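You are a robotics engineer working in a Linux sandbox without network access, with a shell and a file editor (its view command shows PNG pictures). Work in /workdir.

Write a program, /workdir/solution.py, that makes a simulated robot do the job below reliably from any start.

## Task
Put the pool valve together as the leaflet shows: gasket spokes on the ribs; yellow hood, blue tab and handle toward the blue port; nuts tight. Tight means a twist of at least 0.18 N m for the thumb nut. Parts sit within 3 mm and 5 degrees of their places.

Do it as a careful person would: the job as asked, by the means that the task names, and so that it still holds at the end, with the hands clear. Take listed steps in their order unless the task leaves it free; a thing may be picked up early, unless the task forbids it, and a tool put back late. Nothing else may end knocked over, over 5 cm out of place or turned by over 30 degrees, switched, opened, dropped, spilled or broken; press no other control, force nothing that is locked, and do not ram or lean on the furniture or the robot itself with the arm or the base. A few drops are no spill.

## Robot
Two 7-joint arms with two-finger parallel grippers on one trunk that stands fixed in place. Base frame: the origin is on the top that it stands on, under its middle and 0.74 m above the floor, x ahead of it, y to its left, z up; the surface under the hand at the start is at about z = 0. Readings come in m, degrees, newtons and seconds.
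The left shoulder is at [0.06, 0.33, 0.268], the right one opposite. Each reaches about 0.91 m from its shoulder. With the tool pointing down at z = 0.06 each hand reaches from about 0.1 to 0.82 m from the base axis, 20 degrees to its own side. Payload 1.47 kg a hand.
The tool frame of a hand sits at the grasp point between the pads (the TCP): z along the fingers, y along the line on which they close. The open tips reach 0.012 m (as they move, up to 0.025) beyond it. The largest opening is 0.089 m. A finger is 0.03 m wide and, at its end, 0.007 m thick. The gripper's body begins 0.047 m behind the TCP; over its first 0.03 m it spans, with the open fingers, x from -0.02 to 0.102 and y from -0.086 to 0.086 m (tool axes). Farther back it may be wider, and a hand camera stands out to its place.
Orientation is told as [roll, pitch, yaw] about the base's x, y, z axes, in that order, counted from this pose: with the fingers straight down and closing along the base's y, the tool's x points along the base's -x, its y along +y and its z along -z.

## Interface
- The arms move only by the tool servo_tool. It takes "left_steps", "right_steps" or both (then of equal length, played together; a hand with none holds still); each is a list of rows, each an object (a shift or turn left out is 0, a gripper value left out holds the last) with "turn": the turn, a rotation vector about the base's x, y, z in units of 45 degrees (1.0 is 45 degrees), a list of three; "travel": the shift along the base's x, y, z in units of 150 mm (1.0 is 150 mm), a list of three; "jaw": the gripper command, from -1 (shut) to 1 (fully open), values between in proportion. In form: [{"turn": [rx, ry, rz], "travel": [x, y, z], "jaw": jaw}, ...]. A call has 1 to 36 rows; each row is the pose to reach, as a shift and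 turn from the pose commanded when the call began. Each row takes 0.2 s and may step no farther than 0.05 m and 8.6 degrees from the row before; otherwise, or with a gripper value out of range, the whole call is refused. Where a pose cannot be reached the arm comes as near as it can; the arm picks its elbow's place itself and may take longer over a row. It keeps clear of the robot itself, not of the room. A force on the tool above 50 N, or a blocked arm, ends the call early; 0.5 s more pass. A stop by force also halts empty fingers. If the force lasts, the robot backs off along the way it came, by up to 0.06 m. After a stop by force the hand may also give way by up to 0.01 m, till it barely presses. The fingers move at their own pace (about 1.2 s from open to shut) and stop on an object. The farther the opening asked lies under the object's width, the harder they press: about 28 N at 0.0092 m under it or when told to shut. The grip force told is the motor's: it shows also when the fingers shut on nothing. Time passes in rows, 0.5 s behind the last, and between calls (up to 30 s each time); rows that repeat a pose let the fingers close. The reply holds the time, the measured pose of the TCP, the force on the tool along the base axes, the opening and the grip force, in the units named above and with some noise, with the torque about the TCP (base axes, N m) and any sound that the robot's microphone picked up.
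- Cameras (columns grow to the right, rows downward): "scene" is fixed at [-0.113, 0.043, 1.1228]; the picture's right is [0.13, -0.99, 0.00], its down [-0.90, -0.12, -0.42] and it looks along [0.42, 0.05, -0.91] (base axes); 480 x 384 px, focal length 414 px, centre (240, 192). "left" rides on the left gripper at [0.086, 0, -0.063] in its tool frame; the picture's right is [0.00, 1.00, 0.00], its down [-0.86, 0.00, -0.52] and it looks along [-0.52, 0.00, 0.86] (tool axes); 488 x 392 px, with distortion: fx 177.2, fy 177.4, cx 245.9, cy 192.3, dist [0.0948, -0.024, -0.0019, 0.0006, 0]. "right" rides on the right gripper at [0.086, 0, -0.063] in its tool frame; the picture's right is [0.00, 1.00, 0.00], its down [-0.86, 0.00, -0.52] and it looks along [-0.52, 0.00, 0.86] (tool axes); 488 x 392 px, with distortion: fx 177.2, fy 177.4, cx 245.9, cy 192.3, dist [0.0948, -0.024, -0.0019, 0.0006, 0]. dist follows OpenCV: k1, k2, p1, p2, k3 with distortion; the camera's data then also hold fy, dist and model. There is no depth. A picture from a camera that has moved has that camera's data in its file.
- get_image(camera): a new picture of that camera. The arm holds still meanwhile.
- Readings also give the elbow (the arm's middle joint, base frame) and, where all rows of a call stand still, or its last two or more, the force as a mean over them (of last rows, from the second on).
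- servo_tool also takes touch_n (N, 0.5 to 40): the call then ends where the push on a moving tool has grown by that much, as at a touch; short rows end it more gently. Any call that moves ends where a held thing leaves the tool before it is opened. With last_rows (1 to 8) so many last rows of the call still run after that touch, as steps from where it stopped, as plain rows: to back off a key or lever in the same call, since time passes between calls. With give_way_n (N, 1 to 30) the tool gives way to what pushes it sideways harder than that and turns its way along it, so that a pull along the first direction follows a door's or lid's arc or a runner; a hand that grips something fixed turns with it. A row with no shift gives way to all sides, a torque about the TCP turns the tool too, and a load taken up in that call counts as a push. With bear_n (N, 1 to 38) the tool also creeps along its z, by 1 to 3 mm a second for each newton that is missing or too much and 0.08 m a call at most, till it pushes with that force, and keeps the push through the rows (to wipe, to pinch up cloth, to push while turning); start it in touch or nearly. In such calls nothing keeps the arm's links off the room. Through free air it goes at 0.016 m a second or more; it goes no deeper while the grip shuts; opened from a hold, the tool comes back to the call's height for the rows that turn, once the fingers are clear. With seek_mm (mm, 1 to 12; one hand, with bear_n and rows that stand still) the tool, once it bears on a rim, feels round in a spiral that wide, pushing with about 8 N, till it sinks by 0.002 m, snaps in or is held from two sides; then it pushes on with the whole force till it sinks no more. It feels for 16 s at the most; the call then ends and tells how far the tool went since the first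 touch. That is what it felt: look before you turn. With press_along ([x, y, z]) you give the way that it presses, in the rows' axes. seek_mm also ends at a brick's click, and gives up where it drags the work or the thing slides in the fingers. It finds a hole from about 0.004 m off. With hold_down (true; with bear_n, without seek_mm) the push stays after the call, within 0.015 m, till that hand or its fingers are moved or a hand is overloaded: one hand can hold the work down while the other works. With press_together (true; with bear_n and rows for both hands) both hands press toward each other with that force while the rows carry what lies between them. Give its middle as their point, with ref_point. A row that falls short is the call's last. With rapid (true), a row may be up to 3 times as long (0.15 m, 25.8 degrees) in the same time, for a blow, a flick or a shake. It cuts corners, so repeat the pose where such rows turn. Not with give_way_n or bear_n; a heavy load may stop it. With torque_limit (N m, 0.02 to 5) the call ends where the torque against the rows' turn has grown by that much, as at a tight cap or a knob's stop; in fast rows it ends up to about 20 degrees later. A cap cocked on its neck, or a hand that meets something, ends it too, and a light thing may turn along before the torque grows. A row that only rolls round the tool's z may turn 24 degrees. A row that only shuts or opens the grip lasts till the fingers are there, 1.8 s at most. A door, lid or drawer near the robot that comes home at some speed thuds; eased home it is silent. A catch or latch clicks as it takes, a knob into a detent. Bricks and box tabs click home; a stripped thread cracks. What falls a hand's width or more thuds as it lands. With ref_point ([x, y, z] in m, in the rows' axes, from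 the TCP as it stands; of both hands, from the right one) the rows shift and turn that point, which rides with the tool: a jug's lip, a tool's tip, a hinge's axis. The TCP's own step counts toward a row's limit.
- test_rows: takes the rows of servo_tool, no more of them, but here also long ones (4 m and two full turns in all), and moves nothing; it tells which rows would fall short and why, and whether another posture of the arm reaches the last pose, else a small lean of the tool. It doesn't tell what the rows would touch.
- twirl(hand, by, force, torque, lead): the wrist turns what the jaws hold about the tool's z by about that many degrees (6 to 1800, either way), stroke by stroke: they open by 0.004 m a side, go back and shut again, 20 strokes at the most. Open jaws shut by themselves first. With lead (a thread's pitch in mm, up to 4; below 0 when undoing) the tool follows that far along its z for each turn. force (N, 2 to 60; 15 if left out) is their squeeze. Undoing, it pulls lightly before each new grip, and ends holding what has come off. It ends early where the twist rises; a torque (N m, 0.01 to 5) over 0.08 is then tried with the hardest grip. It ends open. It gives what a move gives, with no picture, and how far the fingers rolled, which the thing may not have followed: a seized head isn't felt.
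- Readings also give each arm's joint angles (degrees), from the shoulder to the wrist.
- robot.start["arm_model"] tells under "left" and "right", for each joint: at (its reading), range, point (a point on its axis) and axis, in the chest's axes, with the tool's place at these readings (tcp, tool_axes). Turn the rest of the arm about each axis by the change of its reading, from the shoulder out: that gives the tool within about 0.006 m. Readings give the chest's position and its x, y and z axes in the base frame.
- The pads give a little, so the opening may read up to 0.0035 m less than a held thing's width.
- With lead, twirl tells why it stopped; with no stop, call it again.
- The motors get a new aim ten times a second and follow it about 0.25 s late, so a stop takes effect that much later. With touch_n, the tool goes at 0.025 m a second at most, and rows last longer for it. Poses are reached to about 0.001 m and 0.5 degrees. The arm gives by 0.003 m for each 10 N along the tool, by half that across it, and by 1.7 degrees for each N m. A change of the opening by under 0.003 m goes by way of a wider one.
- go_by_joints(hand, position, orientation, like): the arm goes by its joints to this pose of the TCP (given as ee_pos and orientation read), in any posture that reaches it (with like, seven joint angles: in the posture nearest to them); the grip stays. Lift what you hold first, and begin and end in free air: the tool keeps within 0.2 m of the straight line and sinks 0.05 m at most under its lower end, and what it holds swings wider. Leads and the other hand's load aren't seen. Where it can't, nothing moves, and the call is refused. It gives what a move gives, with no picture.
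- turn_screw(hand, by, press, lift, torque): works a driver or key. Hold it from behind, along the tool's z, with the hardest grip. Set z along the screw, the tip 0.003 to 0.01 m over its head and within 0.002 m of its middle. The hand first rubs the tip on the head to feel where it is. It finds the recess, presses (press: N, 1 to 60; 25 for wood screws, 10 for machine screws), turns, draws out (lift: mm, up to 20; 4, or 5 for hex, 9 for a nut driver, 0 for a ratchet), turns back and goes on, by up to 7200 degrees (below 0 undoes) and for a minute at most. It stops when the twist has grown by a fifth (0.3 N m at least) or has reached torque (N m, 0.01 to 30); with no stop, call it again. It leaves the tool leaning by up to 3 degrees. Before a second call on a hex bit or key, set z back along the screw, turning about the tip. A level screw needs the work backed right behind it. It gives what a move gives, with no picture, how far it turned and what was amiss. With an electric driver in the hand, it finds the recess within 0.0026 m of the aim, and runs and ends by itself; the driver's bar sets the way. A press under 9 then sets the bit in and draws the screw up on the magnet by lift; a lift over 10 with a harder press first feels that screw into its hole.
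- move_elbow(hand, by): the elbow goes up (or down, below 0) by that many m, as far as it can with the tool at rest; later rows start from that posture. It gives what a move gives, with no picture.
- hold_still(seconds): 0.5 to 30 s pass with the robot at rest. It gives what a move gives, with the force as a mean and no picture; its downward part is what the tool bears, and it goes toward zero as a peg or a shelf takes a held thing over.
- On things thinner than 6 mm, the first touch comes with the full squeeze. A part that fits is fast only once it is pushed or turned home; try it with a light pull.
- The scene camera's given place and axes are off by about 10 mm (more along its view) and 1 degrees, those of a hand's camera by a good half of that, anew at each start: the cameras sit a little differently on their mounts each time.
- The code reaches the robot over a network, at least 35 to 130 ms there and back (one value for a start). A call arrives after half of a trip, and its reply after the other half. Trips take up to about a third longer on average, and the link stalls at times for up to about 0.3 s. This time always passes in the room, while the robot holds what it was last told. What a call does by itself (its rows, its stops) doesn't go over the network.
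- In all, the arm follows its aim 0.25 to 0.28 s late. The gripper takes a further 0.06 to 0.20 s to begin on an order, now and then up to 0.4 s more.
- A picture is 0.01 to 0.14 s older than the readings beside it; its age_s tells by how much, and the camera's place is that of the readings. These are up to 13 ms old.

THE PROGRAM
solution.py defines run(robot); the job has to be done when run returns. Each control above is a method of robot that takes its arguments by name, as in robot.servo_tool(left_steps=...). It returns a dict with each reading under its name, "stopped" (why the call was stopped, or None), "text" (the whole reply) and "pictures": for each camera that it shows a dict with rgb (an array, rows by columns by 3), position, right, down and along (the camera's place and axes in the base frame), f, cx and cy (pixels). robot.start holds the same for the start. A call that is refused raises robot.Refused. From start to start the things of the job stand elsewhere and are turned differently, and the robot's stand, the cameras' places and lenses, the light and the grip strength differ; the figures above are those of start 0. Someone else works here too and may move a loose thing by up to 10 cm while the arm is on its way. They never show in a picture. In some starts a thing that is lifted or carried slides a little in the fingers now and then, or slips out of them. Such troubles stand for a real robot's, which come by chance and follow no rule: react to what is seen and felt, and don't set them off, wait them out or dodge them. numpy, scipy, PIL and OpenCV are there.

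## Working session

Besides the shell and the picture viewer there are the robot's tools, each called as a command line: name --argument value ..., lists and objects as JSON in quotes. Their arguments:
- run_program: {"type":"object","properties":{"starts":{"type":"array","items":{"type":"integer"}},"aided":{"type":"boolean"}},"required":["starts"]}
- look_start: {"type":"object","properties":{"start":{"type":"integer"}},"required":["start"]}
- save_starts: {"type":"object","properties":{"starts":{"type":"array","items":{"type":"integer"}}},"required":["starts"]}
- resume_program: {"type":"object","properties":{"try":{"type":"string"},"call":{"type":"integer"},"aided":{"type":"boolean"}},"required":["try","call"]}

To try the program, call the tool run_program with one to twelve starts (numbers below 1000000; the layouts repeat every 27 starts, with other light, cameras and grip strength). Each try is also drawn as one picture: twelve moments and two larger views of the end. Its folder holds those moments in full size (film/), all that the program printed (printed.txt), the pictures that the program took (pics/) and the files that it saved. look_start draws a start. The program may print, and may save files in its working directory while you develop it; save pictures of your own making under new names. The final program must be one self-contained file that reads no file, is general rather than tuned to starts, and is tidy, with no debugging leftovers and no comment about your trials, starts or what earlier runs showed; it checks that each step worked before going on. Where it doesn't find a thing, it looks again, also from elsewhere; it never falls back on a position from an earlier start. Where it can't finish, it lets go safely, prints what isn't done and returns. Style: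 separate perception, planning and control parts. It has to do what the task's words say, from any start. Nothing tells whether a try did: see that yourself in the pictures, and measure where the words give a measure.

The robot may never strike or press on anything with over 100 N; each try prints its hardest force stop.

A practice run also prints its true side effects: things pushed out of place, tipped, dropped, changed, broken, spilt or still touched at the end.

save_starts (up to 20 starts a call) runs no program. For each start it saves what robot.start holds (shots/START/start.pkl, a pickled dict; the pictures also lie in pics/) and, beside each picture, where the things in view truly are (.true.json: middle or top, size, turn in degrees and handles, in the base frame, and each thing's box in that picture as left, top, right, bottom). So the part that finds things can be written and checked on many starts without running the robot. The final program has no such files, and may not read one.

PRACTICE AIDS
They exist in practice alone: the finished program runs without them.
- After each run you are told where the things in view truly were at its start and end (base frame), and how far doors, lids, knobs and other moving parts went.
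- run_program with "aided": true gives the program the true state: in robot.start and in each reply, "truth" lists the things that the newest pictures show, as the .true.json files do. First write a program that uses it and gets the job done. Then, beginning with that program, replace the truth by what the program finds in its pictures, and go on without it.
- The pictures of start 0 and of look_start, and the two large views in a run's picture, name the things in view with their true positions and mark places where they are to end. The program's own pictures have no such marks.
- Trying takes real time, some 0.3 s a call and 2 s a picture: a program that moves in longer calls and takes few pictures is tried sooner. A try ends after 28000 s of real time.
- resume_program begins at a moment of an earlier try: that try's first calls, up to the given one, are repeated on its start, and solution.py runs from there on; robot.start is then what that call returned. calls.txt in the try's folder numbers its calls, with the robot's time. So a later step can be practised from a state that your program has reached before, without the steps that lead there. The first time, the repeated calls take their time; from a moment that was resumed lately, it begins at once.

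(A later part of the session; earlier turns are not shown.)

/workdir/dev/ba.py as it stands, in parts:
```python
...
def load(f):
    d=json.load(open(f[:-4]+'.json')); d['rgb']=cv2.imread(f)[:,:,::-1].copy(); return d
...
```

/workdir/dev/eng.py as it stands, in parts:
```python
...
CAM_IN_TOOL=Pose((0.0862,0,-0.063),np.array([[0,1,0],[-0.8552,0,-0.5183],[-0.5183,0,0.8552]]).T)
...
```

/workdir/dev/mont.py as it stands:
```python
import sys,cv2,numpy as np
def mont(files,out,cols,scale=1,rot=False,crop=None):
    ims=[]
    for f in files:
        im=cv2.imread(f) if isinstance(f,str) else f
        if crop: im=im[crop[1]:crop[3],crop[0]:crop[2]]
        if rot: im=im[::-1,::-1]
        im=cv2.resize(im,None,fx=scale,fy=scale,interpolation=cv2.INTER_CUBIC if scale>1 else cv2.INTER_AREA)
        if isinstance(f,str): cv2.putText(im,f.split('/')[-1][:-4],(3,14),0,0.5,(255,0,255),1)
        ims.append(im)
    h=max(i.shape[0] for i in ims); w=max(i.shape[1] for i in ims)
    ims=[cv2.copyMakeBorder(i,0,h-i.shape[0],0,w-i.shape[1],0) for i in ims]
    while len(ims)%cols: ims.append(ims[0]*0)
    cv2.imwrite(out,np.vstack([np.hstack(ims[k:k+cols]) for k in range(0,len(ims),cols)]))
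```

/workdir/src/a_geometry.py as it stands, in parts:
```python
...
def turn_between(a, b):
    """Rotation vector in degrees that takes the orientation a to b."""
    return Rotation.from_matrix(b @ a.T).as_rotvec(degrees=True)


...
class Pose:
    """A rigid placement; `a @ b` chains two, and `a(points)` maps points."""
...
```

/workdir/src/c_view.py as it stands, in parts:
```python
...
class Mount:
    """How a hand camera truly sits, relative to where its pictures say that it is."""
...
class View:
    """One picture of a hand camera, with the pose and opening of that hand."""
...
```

```bash
cd /workdir && for f in m_body m_parts m_fing m_pose m_all m_rest tri; do echo "## $f"; cat dev/$f.py; done; cat solution.py
```

```text
## m_body
from eng import *
ML=mk([3.91,-3.76,-6.45,-0.558,0.055,-0.088]); MR=mk([-2.62,0.91,2.61,0.783,0.081,-0.21])
def V(*n): return [loadview(f'/workdir/runs/005_start16/pics/{x}.png',ML if 'left' in x else MR) for x in n]
import inspect,time
def P(f): return {k:v.default for k,v in inspect.signature(f).parameters.items()}
def body(R=87.7,top=86,bore=58,cham=61.5,chz=6,rib=51,w=4.5,hub=13.5,hole=5,ring=51.5,sr=75,st=107.5,sw=2.7,fl=10,wall=65,pr=27.5,p0=87.5,p1=105.5,pz=43,base=6,BR=83.6,ph=15):
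    s=[barrel(BR,(0,base),'beige'),barrel(wall,(1,top-1),'beige'),barrel(R,(top-fl,top),'beige'),barrel(bore,(rib,top-chz),None),barrel((bore,cham),(top-chz,top),None),barrel(ring,(8,rib),None)]
    s+=[block((-55,55),(-w,w),(7,rib),'beige',a) for a in (0,60,120)]+[barrel(hub,(7,rib),'beige'),barrel(hole,(12,rib),None)]
    for a in (45,135,225,315): s.append(barrel(sw,(top,st),'steel',sr*np.array([np.cos(np.radians(a)),np.sin(np.radians(a)),0])))
    for ax,c in ((X,'blue'),(Y,'dark'),(-X,'dark')): s+=[barrel(pr,(p0,p1),c,(0,0,pz),ax),barrel(ph,(p0,p1),None,(0,0,pz),ax)]
    return Shape(*s)
if __name__=='__main__':
    par=P(body)
    vs=V('060_left','065_left','069_left','074_left','079_left','084_left','160_right','165_right','169_right')
    vs+=V('055_left','102_right','121_right')
    pose=upright(0.34,0.1,0,-90); t=time.time()
    par,pose=measure(body,par,pose,vs,['R','top','cham','chz','rib','w','hub','hole','ring','sr','st','sw','bore','fl','ph'],[0,1,5],[ML,MR],spreads=(2,1.5,1,.7,.7))
    for v in vs:
        _,q=measure(body,par,pose,[v],spreads=(1,.7,.7),verbose=False); d=pose.inv@q; c=q.inv@v.camera; c0=pose.inv@v.camera
        print(v.name,((q(np.array([0,0,.07]))-pose(np.array([0,0,.07])))*1e3).round(2),turn_between(pose.R,q.R).round(2))
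    mont([overlay(v,[(body(**par),pose)],800) for v in (vs[4],vs[7])],'/tmp/a.png',2)
## m_parts
from m_body import *
M2L=Mount(); M2R=Mount()
def W(*n): return [loadview(f'/workdir/runs/006_start12/pics/{x}.png',M2L if 'left' in x else M2R) for x in n]
bp=P(body); bp.update(R=87.7,top=86,cham=60.7,chz=4.3,rib=51,w=4.55,hub=13.5,hole=5.5,ring=50.6,sr=75,st=106.8,sw=2.6,bore=57.9,fl=10.3,ph=15.5)
if __name__=='__main__':
    for vs,m in ((W('006_left','011_left','016_left','043_left','048_left'),M2L),(W('057_right','062_right','066_right'),M2R)):
        par,pose=measure(body,bp,upright(0.34,0.1,0,-90),vs,[],[0,1,5],[m],spreads=(6,5,4,3,2,1.5,1,.7,.7))
    for v in W('077_right','097_right'): print(v.told.p,v.camera.p)
    mont([overlay(v,[(body(**par),pose)],800) for v in W('043_left','048_left')],'/tmp/a.png',2)
## m_fing
from m_body import *
def pads(gap=88.9,w=15.5,t=6.5,tip=0,ch=2,L=39,i0=0,bw=9,bt=12.5,b0=9):
    inner=gap/2; tp=tip_reach(gap*MM)/MM+tip; S=[]
    for s in (-1,1):
        out=[(x*w,tp-L) for x in (-1,1)]+[(x*w,tp-ch) for x in (-1,1)]+[(x*(w-ch),tp) for x in (-1,1)]
        S.append(Solid([(x,s*y,z) for x,z in out for y in (inner+i0,inner+t)],'dark'))
        S.append(block((-bw,bw),(s*(inner+5),s*(inner+bt)),(tp-46,tp-b0),'dark'))
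    return Shape(*S)
if __name__=='__main__':
    import eng
    ims=[]
    for n,g in (('165_right',88.9),('154_right',88.9),('187_right',44.2),('194_right',0.0),('084_left',88.9),('040_left',88.9)):
        v=V(n)[0]; v.gap=g*MM; v.hidden=lambda p,s=(): np.zeros(len(p),bool)
        ims.append(overlay(v,[(fingers(g*MM),v.tool)],box=[70,205,290,392] if g else [140,205,360,392],scale=2.7,gamma=0.5,rot=False))
    mont(ims,'/tmp/a.png',3)
## m_pose
from m_parts import *
import pickle
LOG=pickle.load(open('/workdir/runs/007_start22/log.pkl','rb'))
def tp(r,s): return Pose(r[s+'_ee_pos'],Rotation.from_euler('xyz',r[s+'_orientation'],degrees=True).as_matrix()@np.diag([-1,1,-1]))
for s,p,R,rs,pic in LOG:
    v=View(pic,Mount(),None,0.0889); t=v.told@CAM_IN_TOOL.inv
    if 0: print(s,*[np.r_[(x.p-p)*1e3,turn_between(R,x.R)].round(1) for x in [tp(r,s) for r in rs]+[t]])
from m_fing import pads
PADS=pads(w=14.6,t=7.6,ch=0.3,tip=-0.8,i0=0)
def finger_mount(vs,m):
    # coarse grid on translation, then edge fit
    v=vs[0]; hid=[x.hidden for x in vs]
    for x in vs: x.hidden=lambda p,s=(),x=x: x.tool.inv(p)[:,2]<-0.022
    T=[Trace(PADS,x.tool,x,[],30) for x in vs]
    J=slopes(lambda s:T[0].errors(v.tool,v.told@Pose().nudged(s)))[1][:,:3]
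    g=np.arange(-14,14.1,1.0)*1e-3; G=np.stack(np.meshgrid(g,g,g),-1).reshape(-1,3)
    C=np.mean([cv2.GaussianBlur(np.minimum(t.contrast,4),(0,1),1.5) for t in T if len(t.points)==len(T[0].points)],0)
    idx=np.clip(np.round((G@J.T-T[0].offsets[0])/0.5).astype(int),0,C.shape[1]-1)
    sc=C[np.arange(len(J)),idx].mean(1); m.offset=Pose(G[sc.argmax()])
    for x,h in zip(vs,hid): x.hidden=h
    print('finger init',m.offset.p*1e3,sc.max())
if __name__=='__main__':
  for side in ('left','right'):
    for mode in ('cam','ee'):
        m=Mount(); vs=[]
        for s,p,R,rs,pic in LOG:
            if s!=side: continue
            v=View(pic,m,tp(rs[1],s),0.0889); v.name=''
            if mode=='ee': v.told=v.tool@CAM_IN_TOOL
            else: v.tool=v.told@CAM_IN_TOOL.inv
            vs.append(v)
        finger_mount(vs,m)
        par,pose=measure(body,bp,upright(0.34,0.1,0,-90),vs,[],[0,1,2,5],[m],spreads=(3,2,1.5,1,.7,.7))
        D=[]
        for v in vs:
            _,q=measure(body,par,pose,[v],free_pose=[0,1,2],spreads=(1,.7),verbose=False); D.append((q.p-pose.p)*1e3)
        print(side,mode,np.array(D).round(2).T,np.std(D,0).round(2))
## m_all
from m_pose import *
bp.update(top=85,rib=50,st=105.8,pz=42,base=5)
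for vs,m in ((W('006_left','011_left','016_left','043_left','048_left'),M2L),(W('057_right','062_right','066_right','097_right','106_right'),M2R)):
    finger_mount(vs,m)
    par,pose=measure(body,bp,upright(0.34,0.1,0,-90),vs,[],[0,1,2,5],[m],spreads=(3,2,1.5,1,.7,.7))
vs=W('006_left','011_left','016_left','043_left','048_left')
measure(body,bp,pose,vs,['cham','chz','hole','sw','st','hub','w','bore','ring'],[0,1,2,5],[M2L],spreads=(3,2,1.5,1,.7,.7))
pickle.dump([M2L.offset.p,M2L.offset.R,M2R.offset.p,M2R.offset.R],open('m2.pkl','wb'))
## m_rest
from m_pose import *
a=pickle.load(open('m2.pkl','rb')); M2L.offset=Pose(a[0],a[1]); M2R.offset=Pose(a[2],a[3])
def pol(r,a): return r*np.cos(np.radians(a)),r*np.sin(np.radians(a))
def gasket(R=56.5,ri=50.5,h=8,w=4,hub=13,hole=6):
    return Shape(barrel(R,(0,h),'dark'),barrel(ri,(0,h),None),*[block((-54,54),(-w,w),(0,h),'dark',a) for a in (0,60,120)],barrel(hub,(0,h),'dark'),barrel(hole,(0,h),None))
def cover(R=88,t=8,br=23,H=41,ch=8.5,hr=75,hh=3.7,t0=80,t1=104,tw=11,th=11):
    return Shape(barrel(R,(0,t),'dark'),barrel(br,(t,H),'dark'),barrel(ch,(0,H),None),*[barrel(hh,(0,t),None,(*pol(hr,a),0)) for a in (45,135,225,315)],prism([(t0,-tw),(t0,tw),(t1,0)],(2,th),'blue'))
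def ringp(R=17,ri=9.5,h=6): return Shape(barrel(R,(0,h),'white'),barrel(ri,(0,h),None))
def nut(R=13,ri=3,h=17,ch=4.2): return Shape(barrel(R,(0,h),'white'),barrel(ri,(0,h),None),barrel((ri,ch),(h-1.5,h),None))
def rotor(R=55,t=10,cr=15,ch=20,sr=8,sh=70,H=92,tw=7.5,tt=4,hz=81,hr=3.7,c=3,r0=16,r1=54,r2=44,ang=30,hh=22):
    hood=[(*pol(r0,a),z) for a in (-ang,ang) for z in (t,hh)]+[(*pol(r1,a),t) for a in (-ang,0,ang)]+[(*pol(r2,a),hh) for a in (-ang,0,ang)]
    tang=[(s*x,y,z) for s in (-1,1) for x,z in ((tw,sh),(tw,H-c),(tw-c,H)) for y in (-tt,tt)]
    return Shape(barrel(R,(0,t),'grey'),barrel(cr,(t,ch),'grey'),barrel(sr,(ch,sh),'grey'),Solid(tang,'grey'),barrel(hr,(-tt,tt),None,(0,0,hz),Y),Solid(hood,'yellow'))
def handle(x0=-20,x1=112,w=12.5,H=24,sx=8.5,sy=4.5,hz=12,hr=3.7,xk=70,zb=4,zt=24,eb=15,et=27,a0=60,a1=76,b0=67,b1=73,tz=-33,tw=4):
    E=lambda o,w: Solid([(x,y,z) for x,z in o for y in (-w,w)],'red')
    return Shape(E([(x0,0),(x0,H),(9,H),(9,0)],w),E([(9,0),(9,H),(xk,zt),(xk,zb)],w),E([(xk,zt),(xk,zb),(x1,eb),(x1,et)],w),E([(a0,5),(a1,5),(b0,tz),(b1,tz)],tw),block((-sx,sx),(-sy,sy),(0,H),None),barrel(hr,(-w,w),None,(0,0,hz),Y))
def pin(R=8,L=16,r=3.2,l=27,l2=31,r2=1.8):
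    return Shape(barrel(R,(-L,0),'steel'),barrel(r,(0,l),'steel'),barrel((r,r2),(l,l2),'steel'))
def holder(a=25,b=30,h=8,x0=4,x1=8,y0=7,y1=15,z=17.5,X0=8.5,X1=12.5,Y0=-20,Y1=-12,Z_=14):
    return Shape(block((-a,a),(-b,b),(0,h),'wood'),*[block((s*x0,s*x1),(y0,y1),(h,z),'wood') for s in (-1,1)],*[block((s*X0,s*X1),(Y0,Y1),(h,Z_),'wood') for s in (-1,1)])
def go(f,pose,vs,free=None,fp=range(6),pre=(5,4,3,2),post=(2,1.5,1.5,1,1,.7,.7),screens=(),**kw):
    par=P(f); par.update(kw); print('==',f.__name__)
    _,pose=measure(f,par,pose,vs,[],fp,spreads=pre,verbose=False,screens=screens)
    par,pose=measure(f,par,pose,vs,list(par) if free is None else free,fp,spreads=post,screens=screens)
    return par,pose,[overlay(v,[(f(**par),pose)],400) for v in vs]
if __name__=='__main__':
    I=[]
    I+=go(gasket,upright(.487,.216,0.001,88),V('025_left','030_left','035_left','050_left'),fp=[0,1,2,5])[2][:2]
    I+=go(cover,upright(.31-.008*np.cos(1.169),-.089-.008*np.sin(1.169),0.001,67),V('092_right','097_right','102_right','107_right'),fp=[0,1,2,5])[2]
    I+=go(ringp,upright(.484,.116,0.001),V('050_left','055_left'),fp=[0,1,2])[2]
    I+=go(ringp,upright(.537,.434,0.001),V('040_left','045_left'),fp=[0,1,2],R=15.5,ri=11,h=24)[2]
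    I+=go(nut,upright(.374,-.298,0.0),W('097_right','101_right'),fp=[0,1,2],pre=(8,6,4,3))[2]
    mont(I,'/tmp/a.png',4)
## tri
import sys; sys.path.append('/workdir/dev')
from ba import *
MOUNT={'left':[3.26e-3,-3.66e-3,-6.44e-3,-0.54,0.241,-0.12],'right':[-2.78e-3,0.89e-3,2.44e-3,0.783,0.137,-0.208]}
def cam(name,run='/workdir/runs/005_start16'):
    d=load(f'{run}/pics/{name}.png'); m=np.array(MOUNT[name.split('_')[1]])
    R=np.array([d['right'],d['down'],d['along']]).T
    d['p']=np.array(d['position'])+R@m[:3]; d['R']=R@Rot.from_rotvec(m[3:],degrees=True).as_matrix(); return d
def ortho(d,o,u,v,hu,hv,res=0.00025,grid=0.01):
    a=np.arange(-hu,hu,res); b=np.arange(hv,-hv,-res)
    P=np.array(o)+a[None,:,None]*np.array(u)+b[:,None,None]*np.array(v)
    c=(P-d['p'])@d['R']; K,D=KD(d)
    uv=cv2.projectPoints(c.reshape(-1,3),np.zeros(3),np.zeros(3),K,D)[0].reshape(len(b),len(a),2).astype(np.float32)-0.5
    im=cv2.remap(d['rgb'][:,:,::-1].copy(),uv[...,0],uv[...,1],cv2.INTER_CUBIC)
    im=(255*(im/255.)**0.7).astype(np.uint8)
    for i in range(-20,21):
        for j in range(-20,21):
            x=int(round((i*grid+hu)/res)); y=int(round((hv-j*grid)/res))
            cv2.circle(im,(x,y),2 if i*j==0 else 1,(255,255,0) if (i%5 or j%5) else (255,0,255),-1)
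    return im
import numpy as np, time, pickle
from scipy.spatial.transform import Rotation as Rot
R0=np.diag([-1.,1,-1])
def rpy(r,p,y): return Rot.from_euler('xyz',[r,p,y],degrees=True).as_matrix()@R0
class Arm:
    def __init__(s,robot,side):
        s.robot=robot; s.side=side; s.upd(robot.start); s.cp=s.p.copy(); s.cR=s.R.copy(); s.jaw=1.
    def upd(s,r):
        s.r=r; s.p=np.array(r[s.side+'_ee_pos']); s.R=rpy(*r[s.side+'_orientation']); s.q=r[s.side+'_joint angles']; s.F=np.array(r[s.side+'_contact_force']); s.gap=r[s.side+'_finger_gap']
    def go(s,p=None,R=None,jaw=None,step=0.04,astep=8,hold=0,**kw):
        p=s.cp if p is None else np.array(p,float); R=s.cR if R is None else R
        if jaw is not None: s.jaw=jaw
        while True:
            d=p-s.cp; w=Rot.from_matrix(R@s.cR.T).as_rotvec()
            n=max(1,int(np.ceil(max(np.linalg.norm(d)/step,np.degrees(np.linalg.norm(w))/astep))))
            m=min(n,36-hold)
            rows=[dict(travel=list(d*k/n/0.15),turn=list(np.degrees(w)*k/n/45),jaw=s.jaw) for k in list(range(1,m+1))+[m]*hold]
            r=s.robot.servo_tool(**{s.side+'_steps':rows},**kw); s.upd(r)
            s.cp=s.cp+d*m/n; s.cR=Rot.from_rotvec(w*m/n).as_matrix()@s.cR
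            if r['stopped']:
                print('STOP',r['stopped']); s.cp=s.p.copy(); s.cR=s.R.copy(); return r
            if m==n: return r
    def look(s):
        r=s.robot.get_image(camera=s.side); return r['pictures'][s.side]
    def camgo(s,target,dist,R,**kw):
        cam=np.array(target)-dist*(R@np.array([-0.518,0,0.855]))
        return s.go(cam-R@np.array([0.086,0,-0.063]),R,**kw)
class Kin:
    def __init__(s,m):
        s.at=np.array(m['at']); s.pt=np.array(m['point'])+[0,0,0.268]; s.ax=np.array(m['axis']); s.ax/=np.linalg.norm(s.ax,axis=1)[:,None]
        s.tcp=np.array(m['tcp'])+[0,0,0.268]; s.R=np.array(m['tool_axes']).T; s.rng=np.array(m['range'])
    def fk(s,q):
        R=np.eye(3); t=np.zeros(3); P=[];A=[]
        for i in range(7):
            P.append(R@s.pt[i]+t); A.append(R@s.ax[i])
            Ri=Rot.from_rotvec(s.ax[i]*np.radians(q[i]-s.at[i])).as_matrix()
            t=t+R@(s.pt[i]-Ri@s.pt[i]); R=R@Ri
        return R@s.tcp+t,R@s.R,np.array(P),np.array(A)
    def ik(s,p,R,q0,w3=0.3):
        q=np.array(q0,float)
        for it in range(80):
            t,Rc,P,A=s.fk(q)
            e=np.r_[p-t,0.2*Rot.from_matrix(R@Rc.T).as_rotvec()]
            J=np.vstack([np.cross(A,t-P).T,0.2*A.T])
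            Jp=J.T@np.linalg.inv(J@J.T+1e-5*np.eye(6))
            g=np.zeros(7); g[2]=-np.radians(q[2])*w3
            dq=np.degrees(Jp@e+(np.eye(7)-Jp@J)@g)
            dq*=min(1,20/np.abs(dq).max())
            q=q+dq; q[6]=(q[6]+180)%360-180; q=np.clip(q,s.rng[:,0]+2,s.rng[:,1]-2)
            if np.abs(dq).max()<0.05: break
        return q,np.linalg.norm(e)
def jgo(a,p,R):
    k=Kin(a.robot.start['arm_model'][a.side]); p=np.array(p,float)
    sg=-1 if a.side=='left' else 1
    h=np.degrees(np.arctan2(p[1]+0.33*sg,p[0]-0.06))
    q,e=k.ik(p,R,[sg*h,0,0,110,0,70,0])
    o=Rot.from_matrix(R@R0).as_euler('xyz',degrees=True)
    try:
        r=a.robot.go_by_joints(hand=a.side,position=list(p),orientation=list(o),like=list(q))
    except a.robot.Refused as ex:
        print('REF',p,o,q.round(),e,ex); return False
    a.upd(r); a.cp=p; a.cR=R
    print('jgo',p.round(3),o.round(),q.round(),round(e,4),'->',a.q,(a.p-p).round(4),r['clock'],r['stopped'])
    return True
def campose(target,dist,az,el):
    R=rpy(0,el-58.8,az)
    cam=np.array(target)-dist*(R@np.array([-0.518,0,0.855]))
    return cam-R@np.array([0.086,0,-0.063]),R
LOG=[]
def view(a,t,d,az,el):
    p,R=campose(t,d,az,el)
    if jgo(a,[p[0],p[1],max(0.2,p[2])],R):
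        r0=a.go(p,step=0.03); r1=a.robot.hold_still(seconds=0.5); pic=a.look(); r2=a.robot.hold_still(seconds=1.0)
        LOG.append((a.side,p,R,[{k:v for k,v in r.items() if k!='pictures'} for r in (r0,r1,r2)],pic))
def run(robot):
    L=Arm(robot,'left'); Rr=Arm(robot,'right')
    B=[0.34,0.1,0.08]
    jgo(L,[0.3,0.45,0.3],rpy(0,0,90))
    for az,el in ((0,58.8),(60,58.8),(120,58.8),(180,58.8),(240,58.8),(290,58.8),(270,85),(90,40)): view(L,B,0.17,az,el)
    L.go([L.cp[0],L.cp[1],0.3]); jgo(L,[0.3,0.4,0.3],rpy(0,0,90))
    jgo(Rr,[0.3,-0.3,0.3],rpy(0,0,-90))
    for az,el in ((30,58.8),(-30,58.8),(-90,58.8),(-150,58.8),(-210,58.8),(-270,58.8),(-90,85),(90,40)): view(Rr,B,0.17,az,el)
    pickle.dump(LOG,open('log.pkl','wb'))
    a=Rr
    a.go([a.cp[0],a.cp[1],0.3]); jgo(a,[0.40,-0.42,0.15],rpy(0,0,-90)); a.go([0.40,-0.42,0.05],jaw=-1,hold=6)
    def show(t): 
        print(t,((a.p-a.cp)*1e3).round(1),a.r['right_orientation'],a.F,a.r['clock'],a.p)
    show('at')
    for d in ([.5,0,0],[.5,0,0],[-.3,0,0],[-.3,0,0],[0,.5,0],[0,.5,0],[0,-.3,0],[0,-.3,0],[0,0,.5],[0,0,-.5],[0,0,-.3],[5,0,0],[0,5,0],[-5,-5,0]):
        a.go(a.cp+np.array(d)*1e-3); show(d); a.upd(robot.hold_still(seconds=0.5)); show('   held')
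    for tn,st in ((3,0.004),(3,0.001)):
        a.go([0.40,-0.42,0.035]); r=a.go([0.40,-0.42,0.018],step=st,touch_n=tn); show('touch'); print(r['text'])
        a.upd(robot.hold_still(seconds=1)); show('held'); a.go(a.cp+[0,0,0.005]); show('up5')
    a.go([0.40,-0.42,0.027]); r=a.go(hold=10,bear_n=10); show('bear'); print(r['text']); a.upd(robot.hold_still(seconds=1)); show('held'); a.cp=a.p.copy(); a.go(a.cp+[0,0,0.02]); show('up')
    r=robot.test_rows(right_steps=[dict(travel=[-2,0,0]),dict(travel=[-2.3,0.6,0])]); print(r)
    a.go([0.4,-0.42,0.2])
```

View /workdir/start0/pics/000_scene.png

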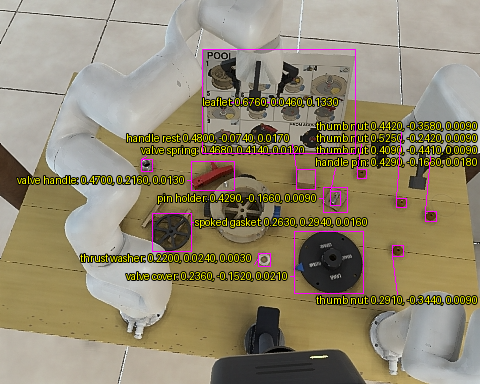

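```bash
cd /workdir && ls runs/004_start0/pics/*.png runs/005_start16/pics/*.png runs/006_start12/pics/*.png | sed 's#runs/##; s#/pics/# #' | awk '{a[$1]=a[$1]" "$2} END{for(k in a) print k, a[k]}'; cat shots/0/pics/000_scene.true.json | head -60; ls shots/0 shots/0/pics
```

```text
005_start16  000_left.png 000_right.png 000_scene.png 006_left.png 010_left.png 015_left.png 020_left.png 025_left.png 030_left.png 035_left.png 040_left.png 045_left.png 050_left.png 055_left.png 060_left.png 065_left.png 069_left.png 074_left.png 079_left.png 084_left.png 092_right.png 097_right.png 102_right.png 107_right.png 111_right.png 116_right.png 121_right.png 125_right.png 130_right.png 135_right.png 140_right.png 144_right.png 149_right.png 154_right.png 160_right.png 165_right.png 169_right.png 175_left.png 178_left.png 180_left.png 183_left.png 184_right.png 186_left.png 187_right.png 189_left.png 190_right.png 193_left.png 194_right.png 196_left.png
004_start0  000_left.png 000_right.png 000_scene.png 002_left.png 004_left.png 007_left.png 009_left.png 011_left.png 014_left.png 016_left.png 018_left.png 020_left.png 023_left.png 026_left.png 028_left.png 030_left.png 034_left.png 036_left.png 039_left.png 041_left.png
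006_start12  000_left.png 000_right.png 000_scene.png 006_left.png 011_left.png 016_left.png 021_left.png 026_left.png 031_left.png 036_left.png 043_left.png 048_left.png 057_right.png 062_right.png 066_right.png 072_right.png 077_right.png 082_right.png 087_right.png 092_right.png 097_right.png 101_right.png 106_right.png 111_right.png 116_right.png 120_right.png
{"time_s": 0.0, "things": [{"name": "spoked gasket", "centre": [0.263, 0.294, 0.016], "size": [0.113, 0.113, 0.008], "yaw": -37.0, "tilt": 7, "foot_top_z": [0.003, 0.028], "box": [152, 213, 191, 251]}, {"name": "thrust washer", "centre": [0.22, 0.024, 0.003], "size": [0.034, 0.034, 0.006], "yaw": 65.0, "tilt": 0, "foot_top_z": [0.0, 0.006], "box": [258, 253, 270, 266]}, {"name": "valve spring", "centre": [0.468, 0.414, 0.012], "size": [0.031, 0.031, 0.024], "yaw": 89.0, "tilt": 0, "foot_top_z": [0.0, 0.024], "box": [141, 159, 152, 171]}, {"name": "valve cover", "centre": [0.236, -0.152, 0.021], "size": [0.192, 0.176, 0.041], "yaw": 110.0, "tilt": 0, "foot_top_z": [0.0, 0.041], "box": [294, 231, 363, 293]}, {"name": "valve handle", "centre": [0.47, 0.216, 0.013], "size": [0.132, 0.025, 0.06], "yaw": -53.0, "tilt": 90, "foot_top_z": [0.0, 0.025], "box": [191, 161, 234, 190]}, {"name": "handle pin", "centre": [0.429, -0.166, 0.018], "size": [0.016, 0.016, 0.047], "yaw": -118.0, "tilt": 90, "foot_top_z": [0.01, 0.026], "box": [330, 191, 340, 205]}, {"name": "thumb nut", "centre": [0.409, -0.441, 0.009], "size": [0.026, 0.026, 0.017], "yaw": -94.0, "tilt": 0, "foot_top_z": [0.0, 0.017], "box": [425, 211, 436, 221]}, {"name": "thumb nut", "centre": [0.525, -0.242, 0.009], "size": [0.026, 0.026, 0.017], "yaw": 28.0, "tilt": 0, "foot_top_z": [0.0, 0.017], "box": [357, 169, 366, 178]}, {"name": "thumb nut", "centre": [0.442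, -0.358, 0.009], "size": [0.026, 0.026, 0.017], "yaw": 146.0, "tilt": 0, "foot_top_z": [0.0, 0.017], "box": [396, 198, 406, 207]}, {"name": "thumb nut", "centre": [0.291, -0.344, 0.009], "size": [0.026, 0.026, 0.017], "yaw": -170.0, "tilt": 0, "foot_top_z": [0.0, 0.017], "box": [392, 245, 403, 256]}, {"name": "leaflet", "centre": [0.676, 0.046, 0.133], "size": [0.42, 0.193, 0.265], "yaw": -86.0, "tilt": 0, "foot_top_z": [0.0, 0.265], "box": [202, 49, 355, 153]}, {"name": "pin holder", "centre": [0.429, -0.166, 0.009], "size": [0.05, 0.06, 0.018], "yaw": -118.0, "tilt": 0, "foot_top_z": [0.0, 0.018], "box": [323, 187, 347, 212]}, {"name": "handle rest", "centre": [0.48, -0.074, 0.017], "size": [0.05, 0.044, 0.033], "yaw": -90.0, "tilt": 0, "foot_top_z": [0.0, 0.033], "box": [296, 169, 315, 189]}]}shots/0:
pics
start.pkl

shots/0/pics:
000_left.json
000_left.png
000_left.true.json
000_right.json
000_right.png
000_right.true.json
000_scene.json
000_scene.png
000_scene.true.json
```

```bash
cd /workdir && python3 -c "
import sys; sys.path.append('dev')
from mont import mont
R='runs/006_start12/pics/'
mont([R+n+'.png' for n in ['021_left','026_left','031_left','036_left','072_right','077_right','082_right','087_right','092_right','097_right','106_right','111_right']],'/tmp/a.png',4,1,True)
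R='runs/004_start0/pics/'
mont([R+n+'.png' for n in ['004_left','007_left','009_left','011_left','014_left','016_left']],'/tmp/b.png',3,1.3,True)
"
```

```text
(no output)
```

View /tmp/a.png

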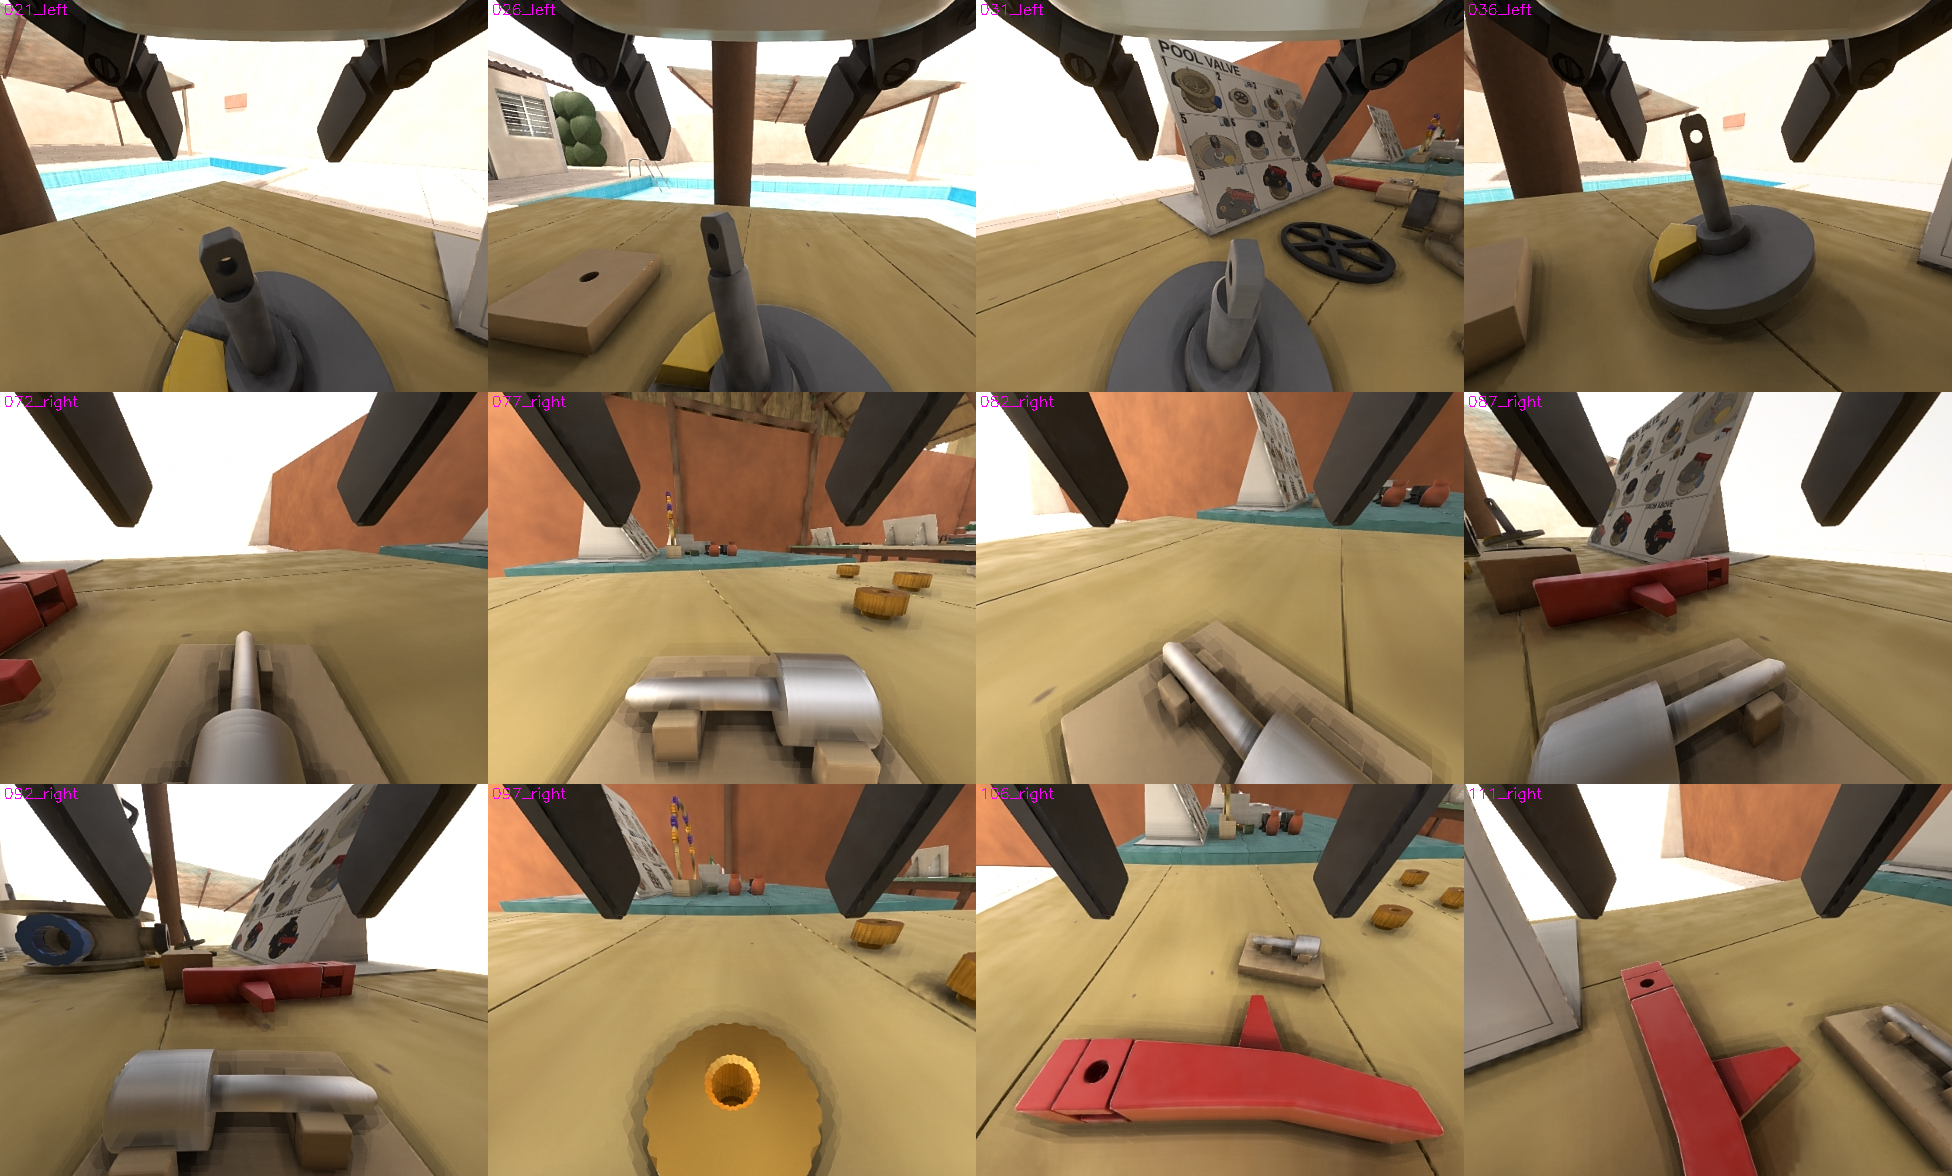

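View /tmp/b.png

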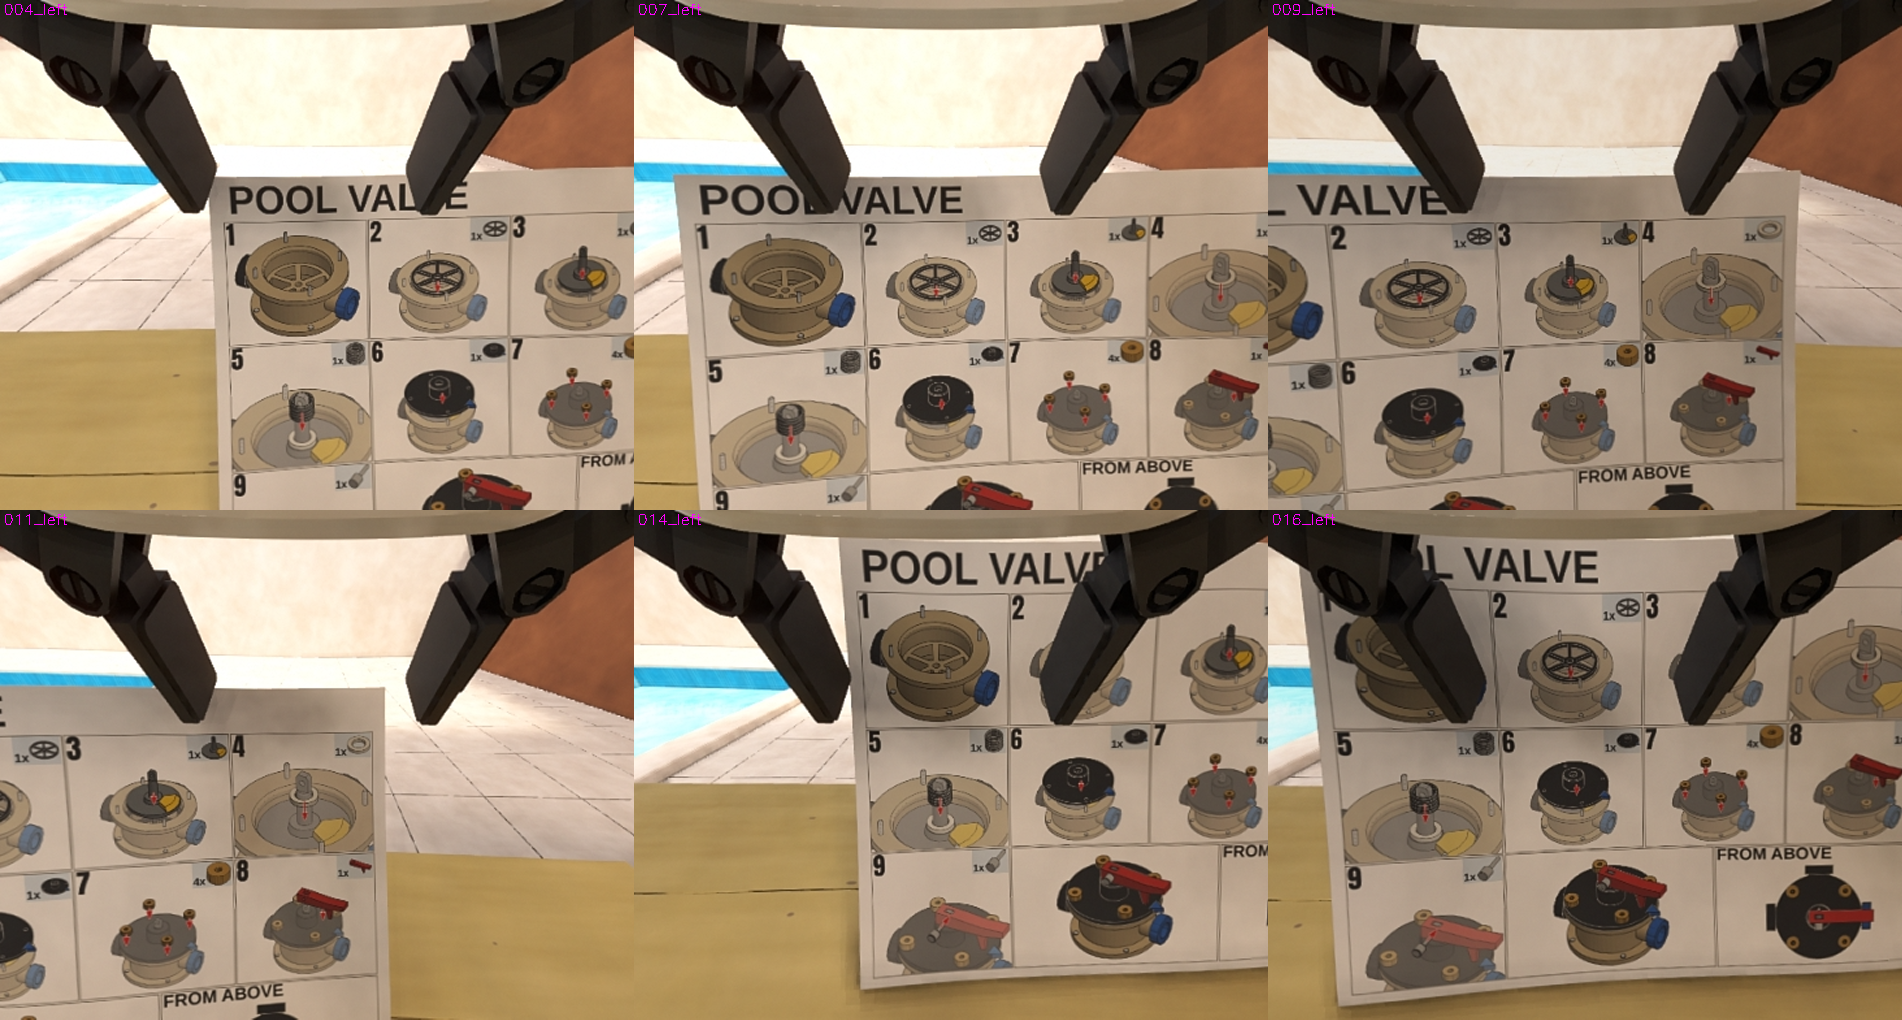

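```bash
cd /workdir/dev && cat > t1.py <<'E'
from eng import *
import pickle
def tp(r,s): return Pose(r[s+'_ee_pos'],Rotation.from_euler('xyz',r[s+'_orientation'],degrees=True).as_matrix()@np.diag([-1,1,-1]))
for n in range(40):
    r=pickle.load(open(f'/workdir/shots/{n}/start.pkl','rb'))
    out=[]
    for s in ('left','right'):
        p=r['pictures'][s]; v=View(p,Mount(),None,0.0889); c=tp(r,s).inv@v.told
        out.append('%s %s f%.0f c%.0f,%.0f %s k%.2f'%((c.p*1e3).round(1),turn_between(CAM_IN_TOOL.R,c.R).round(1),p['f'],p['cx'],p['cy'],p['rgb'].shape[:2],p.get('dist',[0])[0]))
    print(n,*out)
print(r.keys()); print(r['text'][:1500])
E
python3 t1.py
```

```text
0 [ 86.3  -0.8 -62.4] [0.1 0.  0. ] f177 c246,192 (392, 488) k0.09 [ 86.1   0.2 -63.5] [ 0.1 -0.   0. ] f177 c246,192 (392, 488) k0.09
1 [ 86.9  -0.5 -62.4] [0.  0.1 0.1] f177 c246,192 (392, 488) k0.09 [ 85.8   0.3 -63.9] [0.1 0.1 0. ] f177 c246,192 (392, 488) k0.09
2 [ 86.2  -1.5 -62. ] [-0.  0.  0.] f177 c246,192 (392, 488) k0.09 [ 86.1   0.7 -63.9] [-0.  0.  0.] f177 c246,192 (392, 488) k0.09
3 [ 86.6   1.2 -62. ] [-0.   0.1 -0. ] f177 c246,192 (392, 488) k0.09 [ 85.8  -0.7 -64. ] [-0.   0.1 -0.1] f177 c246,192 (392, 488) k0.09
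4 [ 85.    0.6 -62.1] [-0.   0.1  0. ] f177 c246,192 (392, 488) k0.09 [ 86.8  -0.4 -63.9] [-0.   0.1  0. ] f177 c246,192 (392, 488) k0.09
5 [ 87.3   0.2 -62.2] [-0.1  0.1 -0.1] f177 c246,192 (392, 488) k0.09 [ 85.7   0.1 -64. ] [-0.1  0.1 -0. ] f177 c246,192 (392, 488) k0.09
6 [ 87.2   0.6 -62.6] [ 0.  0. -0.] f177 c246,192 (392, 488) k0.09 [ 85.5  -0.1 -63.6] [0.  0.1 0. ] f177 c246,192 (392, 488) k0.09
7 [ 86.1   0.8 -62.3] [0. 0. 0.] f177 c246,192 (392, 488) k0.09 [ 86.   -0.3 -63.5] [0.  0.1 0. ] f177 c246,192 (392, 488) k0.09
8 [ 85.2   1.3 -61.9] [-0. -0.  0.] f177 c246,192 (392, 488) k0.09 [ 86.3  -0.5 -63.8] [ 0. -0. -0.] f177 c246,192 (392, 488) k0.09
9 [ 84.7  -0.3 -62.3] [-0.1  0.1 -0. ] f177 c246,192 (392, 488) k0.09 [ 86.9  -0.2 -63.9] [-0.1  0.1  0. ] f177 c246,192 (392, 488) k0.09
10 [ 86.8  -0.8 -62.5] [-0.   0.1  0. ] f177 c246,192 (392, 488) k0.09 [ 86.2   0.1 -63.5] [-0.1  0.1  0. ] f177 c246,192 (392, 488) k0.09
11 [ 87.    0.9 -62.4] [-0.   0.1  0.1] f177 c246,192 (392, 488) k0.09 [ 85.9   0.1 -63.7] [0.  0.1 0.1] f177 c246,192 (392, 488) k0.09
12 [ 85.9   0.9 -62.2] [ 0.1  0.2 -0.1] f177 c246,192 (392, 488) k0.09 [ 86.   -0.4 -63.9] [ 0.1  0.2 -0.1] f177 c246,192 (392, 488) k0.09
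13 [ 85.    0.6 -62. ] [0.  0.1 0. ] f177 c246,192 (392, 488) k0.09 [ 86.5  -0.3 -63.7] [0.1 0.1 0. ] f177 c246,192 (392, 488) k0.09
14 [ 86.5  -1.  -62. ] [-0.   0.1  0. ] f177 c246,192 (392, 488) k0.09 [ 86.    0.9 -64. ] [-0.   0.1  0. ] f177 c246,192 (392, 488) k0.09
15 [ 86.8  -0.7 -62.2] [ 0.1  0.1 -0. ] f177 c246,192 (392, 488) k0.09 [ 85.9   0.2 -64.3] [ 0.1  0.1 -0.1] f177 c246,192 (392, 488) k0.09
16 [ 85.8  -1.  -62.3] [-0.  0.  0.] f177 c246,192 (392, 488) k0.09 [ 86.2   0.5 -63.6] [-0.  0. -0.] f177 c246,192 (392, 488) k0.09
17 [ 86.4   0.8 -62.5] [-0.   0.1  0. ] f177 c246,192 (392, 488) k0.09 [ 85.9  -0.4 -64. ] [-0.   0.1  0.1] f177 c246,192 (392, 488) k0.09
18 [ 85.4   1.3 -62.1] [-0.   0.1 -0. ] f177 c246,192 (392, 488) k0.09 [ 86.1  -0.6 -63.8] [-0.   0.1 -0. ] f177 c246,192 (392, 488) k0.09
19 [ 86.5  -1.4 -62. ] [ 0.   0.1 -0. ] f177 c246,192 (392, 488) k0.09 [ 86.1   0.4 -63.7] [ 0.   0.1 -0. ] f177 c246,192 (392, 488) k0.09
20 [ 85.1  -0.5 -62.3] [-0.1  0.2 -0.1] f177 c246,192 (392, 488) k0.09 [ 86.7   0.2 -63.8] [-0.   0.2 -0. ] f177 c246,192 (392, 488) k0.09
21 [ 85.3  -0.9 -62.2] [0.1 0.  0.1] f177 c246,192 (392, 488) k0.09 [ 86.4   0.4 -63.7] [0.1 0.  0.1] f177 c246,192 (392, 488) k0.09
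22 [ 87.6   0.  -62.2] [-0.   0.1  0.1] f177 c246,192 (392, 488) k0.09 [ 85.7   0.3 -63.7] [0.  0.1 0.1] f177 c246,192 (392, 488) k0.09
23 [ 86.2   1.4 -62.1] [ 0.   0.1 -0. ] f177 c246,192 (392, 488) k0.09 [ 85.8  -0.4 -63.7] [ 0.   0.1 -0. ] f177 c246,192 (392, 488) k0.09
24 [ 87.   -0.9 -62.1] [-0.   0.1  0. ] f177 c246,192 (392, 488) k0.09 [ 86.2   0.5 -64. ] [-0.   0.1  0. ] f177 c246,192 (392, 488) k0.09
25 [ 85.6  -0.7 -62.4] [ 0.1  0.  -0. ] f177 c246,192 (392, 488) k0.09 [ 86.6   0.1 -63.6] [ 0.1  0.  -0. ] f177 c246,192 (392, 488) k0.09
26 [ 85.7   1.1 -62.3] [0.  0.1 0.1] f177 c246,192 (392, 488) k0.09 [ 86.3  -0.7 -64.1] [0.1 0.1 0.1] f177 c246,192 (392, 488) k0.09
27 [ 85.2   0.5 -62.3] [ 0.1  0.  -0. ] f177 c246,192 (392, 488) k0.09 [ 86.3  -0.3 -63.8] [ 0.1  0.  -0.1] f177 c246,192 (392, 488) k0.09
28 [ 87.9   0.  -62.1] [-0.   0.1 -0.1] f177 c246,192 (392, 488) k0.09 [ 85.6   0.4 -63.9] [-0.   0.1 -0.1] f177 c246,192 (392, 488) k0.09
29 [ 85.2   0.2 -62.5] [-0.1  0.1  0. ] f177 c246,192 (392, 488) k0.09 [ 86.6  -0.3 -63.6] [-0.1  0.1  0. ] f177 c246,192 (392, 488) k0.09
30 [ 86.4   0.9 -62.7] [-0.   0.1  0. ] f177 c246,192 (392, 488) k0.09 [ 86.3  -0.2 -63.7] [-0.1  0.   0. ] f177 c246,192 (392, 488) k0.09
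31 [ 87.2  -0.7 -62.1] [-0.   0.1  0. ] f177 c246,192 (392, 488) k0.09 [ 85.8   0.5 -64.3] [-0.   0.1  0. ] f177 c246,192 (392, 488) k0.09
32 [ 85.2  -0.8 -61.9] [0.  0.1 0.1] f177 c246,192 (392, 488) k0.09 [ 88.1   0.2 -63.5] [-0.   0.1  0.1] f177 c246,192 (392, 488) k0.09
33 [ 87.3   0.8 -62.2] [ 0.   0.1 -0. ] f177 c246,192 (392, 488) k0.09 [ 85.9  -0.1 -63.8] [0.1 0.1 0. ] f177 c246,192 (392, 488) k0.09
34 [ 86.4  -0.9 -61.9] [0.  0.1 0. ] f177 c246,192 (392, 488) k0.09 [ 86.1   0.6 -64.1] [ 0.   0.1 -0. ] f177 c246,192 (392, 488) k0.09
35 [ 86.9  -0.2 -62.7] [-0.   0.1 -0. ] f177 c246,192 (392, 488) k0.09 [ 85.9   0.3 -63.6] [-0.   0.1 -0. ] f177 c246,192 (392, 488) k0.09
36 [ 86.4  -1.4 -61.9] [ 0.  -0.   0.1] f177 c246,192 (392, 488) k0.09 [ 86.2   0.7 -63.8] [-0.   0.   0.1] f177 c246,192 (392, 488) k0.09
37 [ 83.6   1.1 -58.9] [-0.   0.1 -0. ] f177 c246,192 (392, 488) k0.09 [ 86.4  -0.2 -63.8] [0.  0.1 0. ] f177 c246,192 (392, 488) k0.09
38 [ 86.9   0.3 -62.3] [-0.   0.1 -0.1] f177 c246,192 (392, 488) k0.09 [ 86.4   0.  -63.3] [-0.   0.1 -0.1] f177 c246,192 (392, 488) k0.09
39 [ 86.2   0.6 -62.5] [0.1 0.1 0. ] f177 c246,192 (392, 488) k0.09 [ 86.   -0.5 -63.5] [ 0.1  0.  -0.1] f177 c246,192 (392, 488) k0.09
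dict_keys(['stopped', 'text', 'clock', 'left_ee_pos', 'left_orientation', 'left_contact_force', 'left_torque', 'left_finger_gap', 'left_gripper_force', 'left_joint angles', 'left_elbow', 'right_ee_pos', 'right_orientation', 'right_contact_force', 'right_torque', 'right_finger_gap', 'right_gripper_force', 'right_joint angles', 'right_elbow', 'chest position', 'chest axes', 'pictures', 'arm_model'])
clock: 0.0
left_ee_pos: [0.3725, 0.121, 0.3306]
left_orientation: [0.0, 0.0, 0.0]
left_contact_force: [0.3, -0.1, 0.4]
left_torque: [0.0, -0.02, 0.0]
left_finger_gap: 0.0887
left_gripper_force: 0.1
left_joint angles: [39.4, -20.1, -4.6, 120.1, -1.6, 79.9, -144.7]
left_elbow: [0.024, 0.3658, 0.5581]
right_ee_pos: [0.4115, -0.2115, 0.3158]
right_orientation: [0.0, 0.0, -0.1]
right_contact_force: [0.4, 0.5, 0.4]
right_torque: [0.03, 0.0, 0.0]
right_finger_gap: 0.0889
right_gripper_force: 0.0
right_joint angles: [79.2, -33.9, -46.1, 122.2, -23.9, 83.4, -138.6]
right_elbow: [0.0716, -0.4664, 0.5308]
chest position: [0.0002, -0.0001, 0.268]
chest axes: [[1.0, -0.0002, 0.0], [0.0002, 1.0, 0.0], [0.0, 0.0, 1.0]]
```

```bash
cd /workdir && python3 -c "
import sys; sys.path.append('dev')
from mont import mont
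R='runs/006_start12/pics/'
mont([R+n+'.png' for n in ['000_left','000_right','057_right','066_right','072_right','120_right']],'/tmp/a.png',3,1,True)
"; cat runs/006_start12/pics/072_right.json; echo; cat runs/006_start12/pics/066_right.json; sed -n 60,80p runs/006_start12/calls.txt | cut -c1-300
```

```text
{"position": [0.4434, -0.2286, 0.0652], "right": [0.2708, 0.9627, -0.0027], "down": [0.3348, -0.0916, 0.9378], "along": [0.9026, -0.2549, -0.3471], "f": 177.2, "cx": 245.9, "cy": 192.3, "fy": 177.4, "dist": [0.0948, -0.024, -0.0019, 0.0006, 0], "model": "radial", "age_s": 0.052}
{"position": [0.3241, 0.0109, 0.225], "right": [-0.985, 0.1723, 0.0016], "down": [0.147, 0.8353, 0.5298], "along": [0.0899, 0.5221, -0.8481], "f": 177.2, "cx": 245.9, "cy": 192.3, "fy": 177.4, "dist": [0.0948, -0.024, -0.0019, 0.0006, 0], "model": "radial", "age_s": 0.048}60 93.8 s servo_tool
61 93.9 s get_image
62 95.5 s servo_tool
63 97.1 s go_by_joints
64 99.1 s servo_tool
65 99.2 s get_image
66 100.8 s servo_tool
67 105.2 s go_by_joints
68 107.2 s servo_tool
69 107.2 s get_image
70 108.6 s servo_tool
71 110.0 s go_by_joints
72 111.9 s servo_tool
73 112.0 s get_image
74 113.5 s servo_tool
75 116.9 s go_by_joints
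76 118.9 s servo_tool
77 119.0 s get_image
78 120.6 s servo_tool
79 122.4 s go_by_joints
80 124.3 s servo_tool
```

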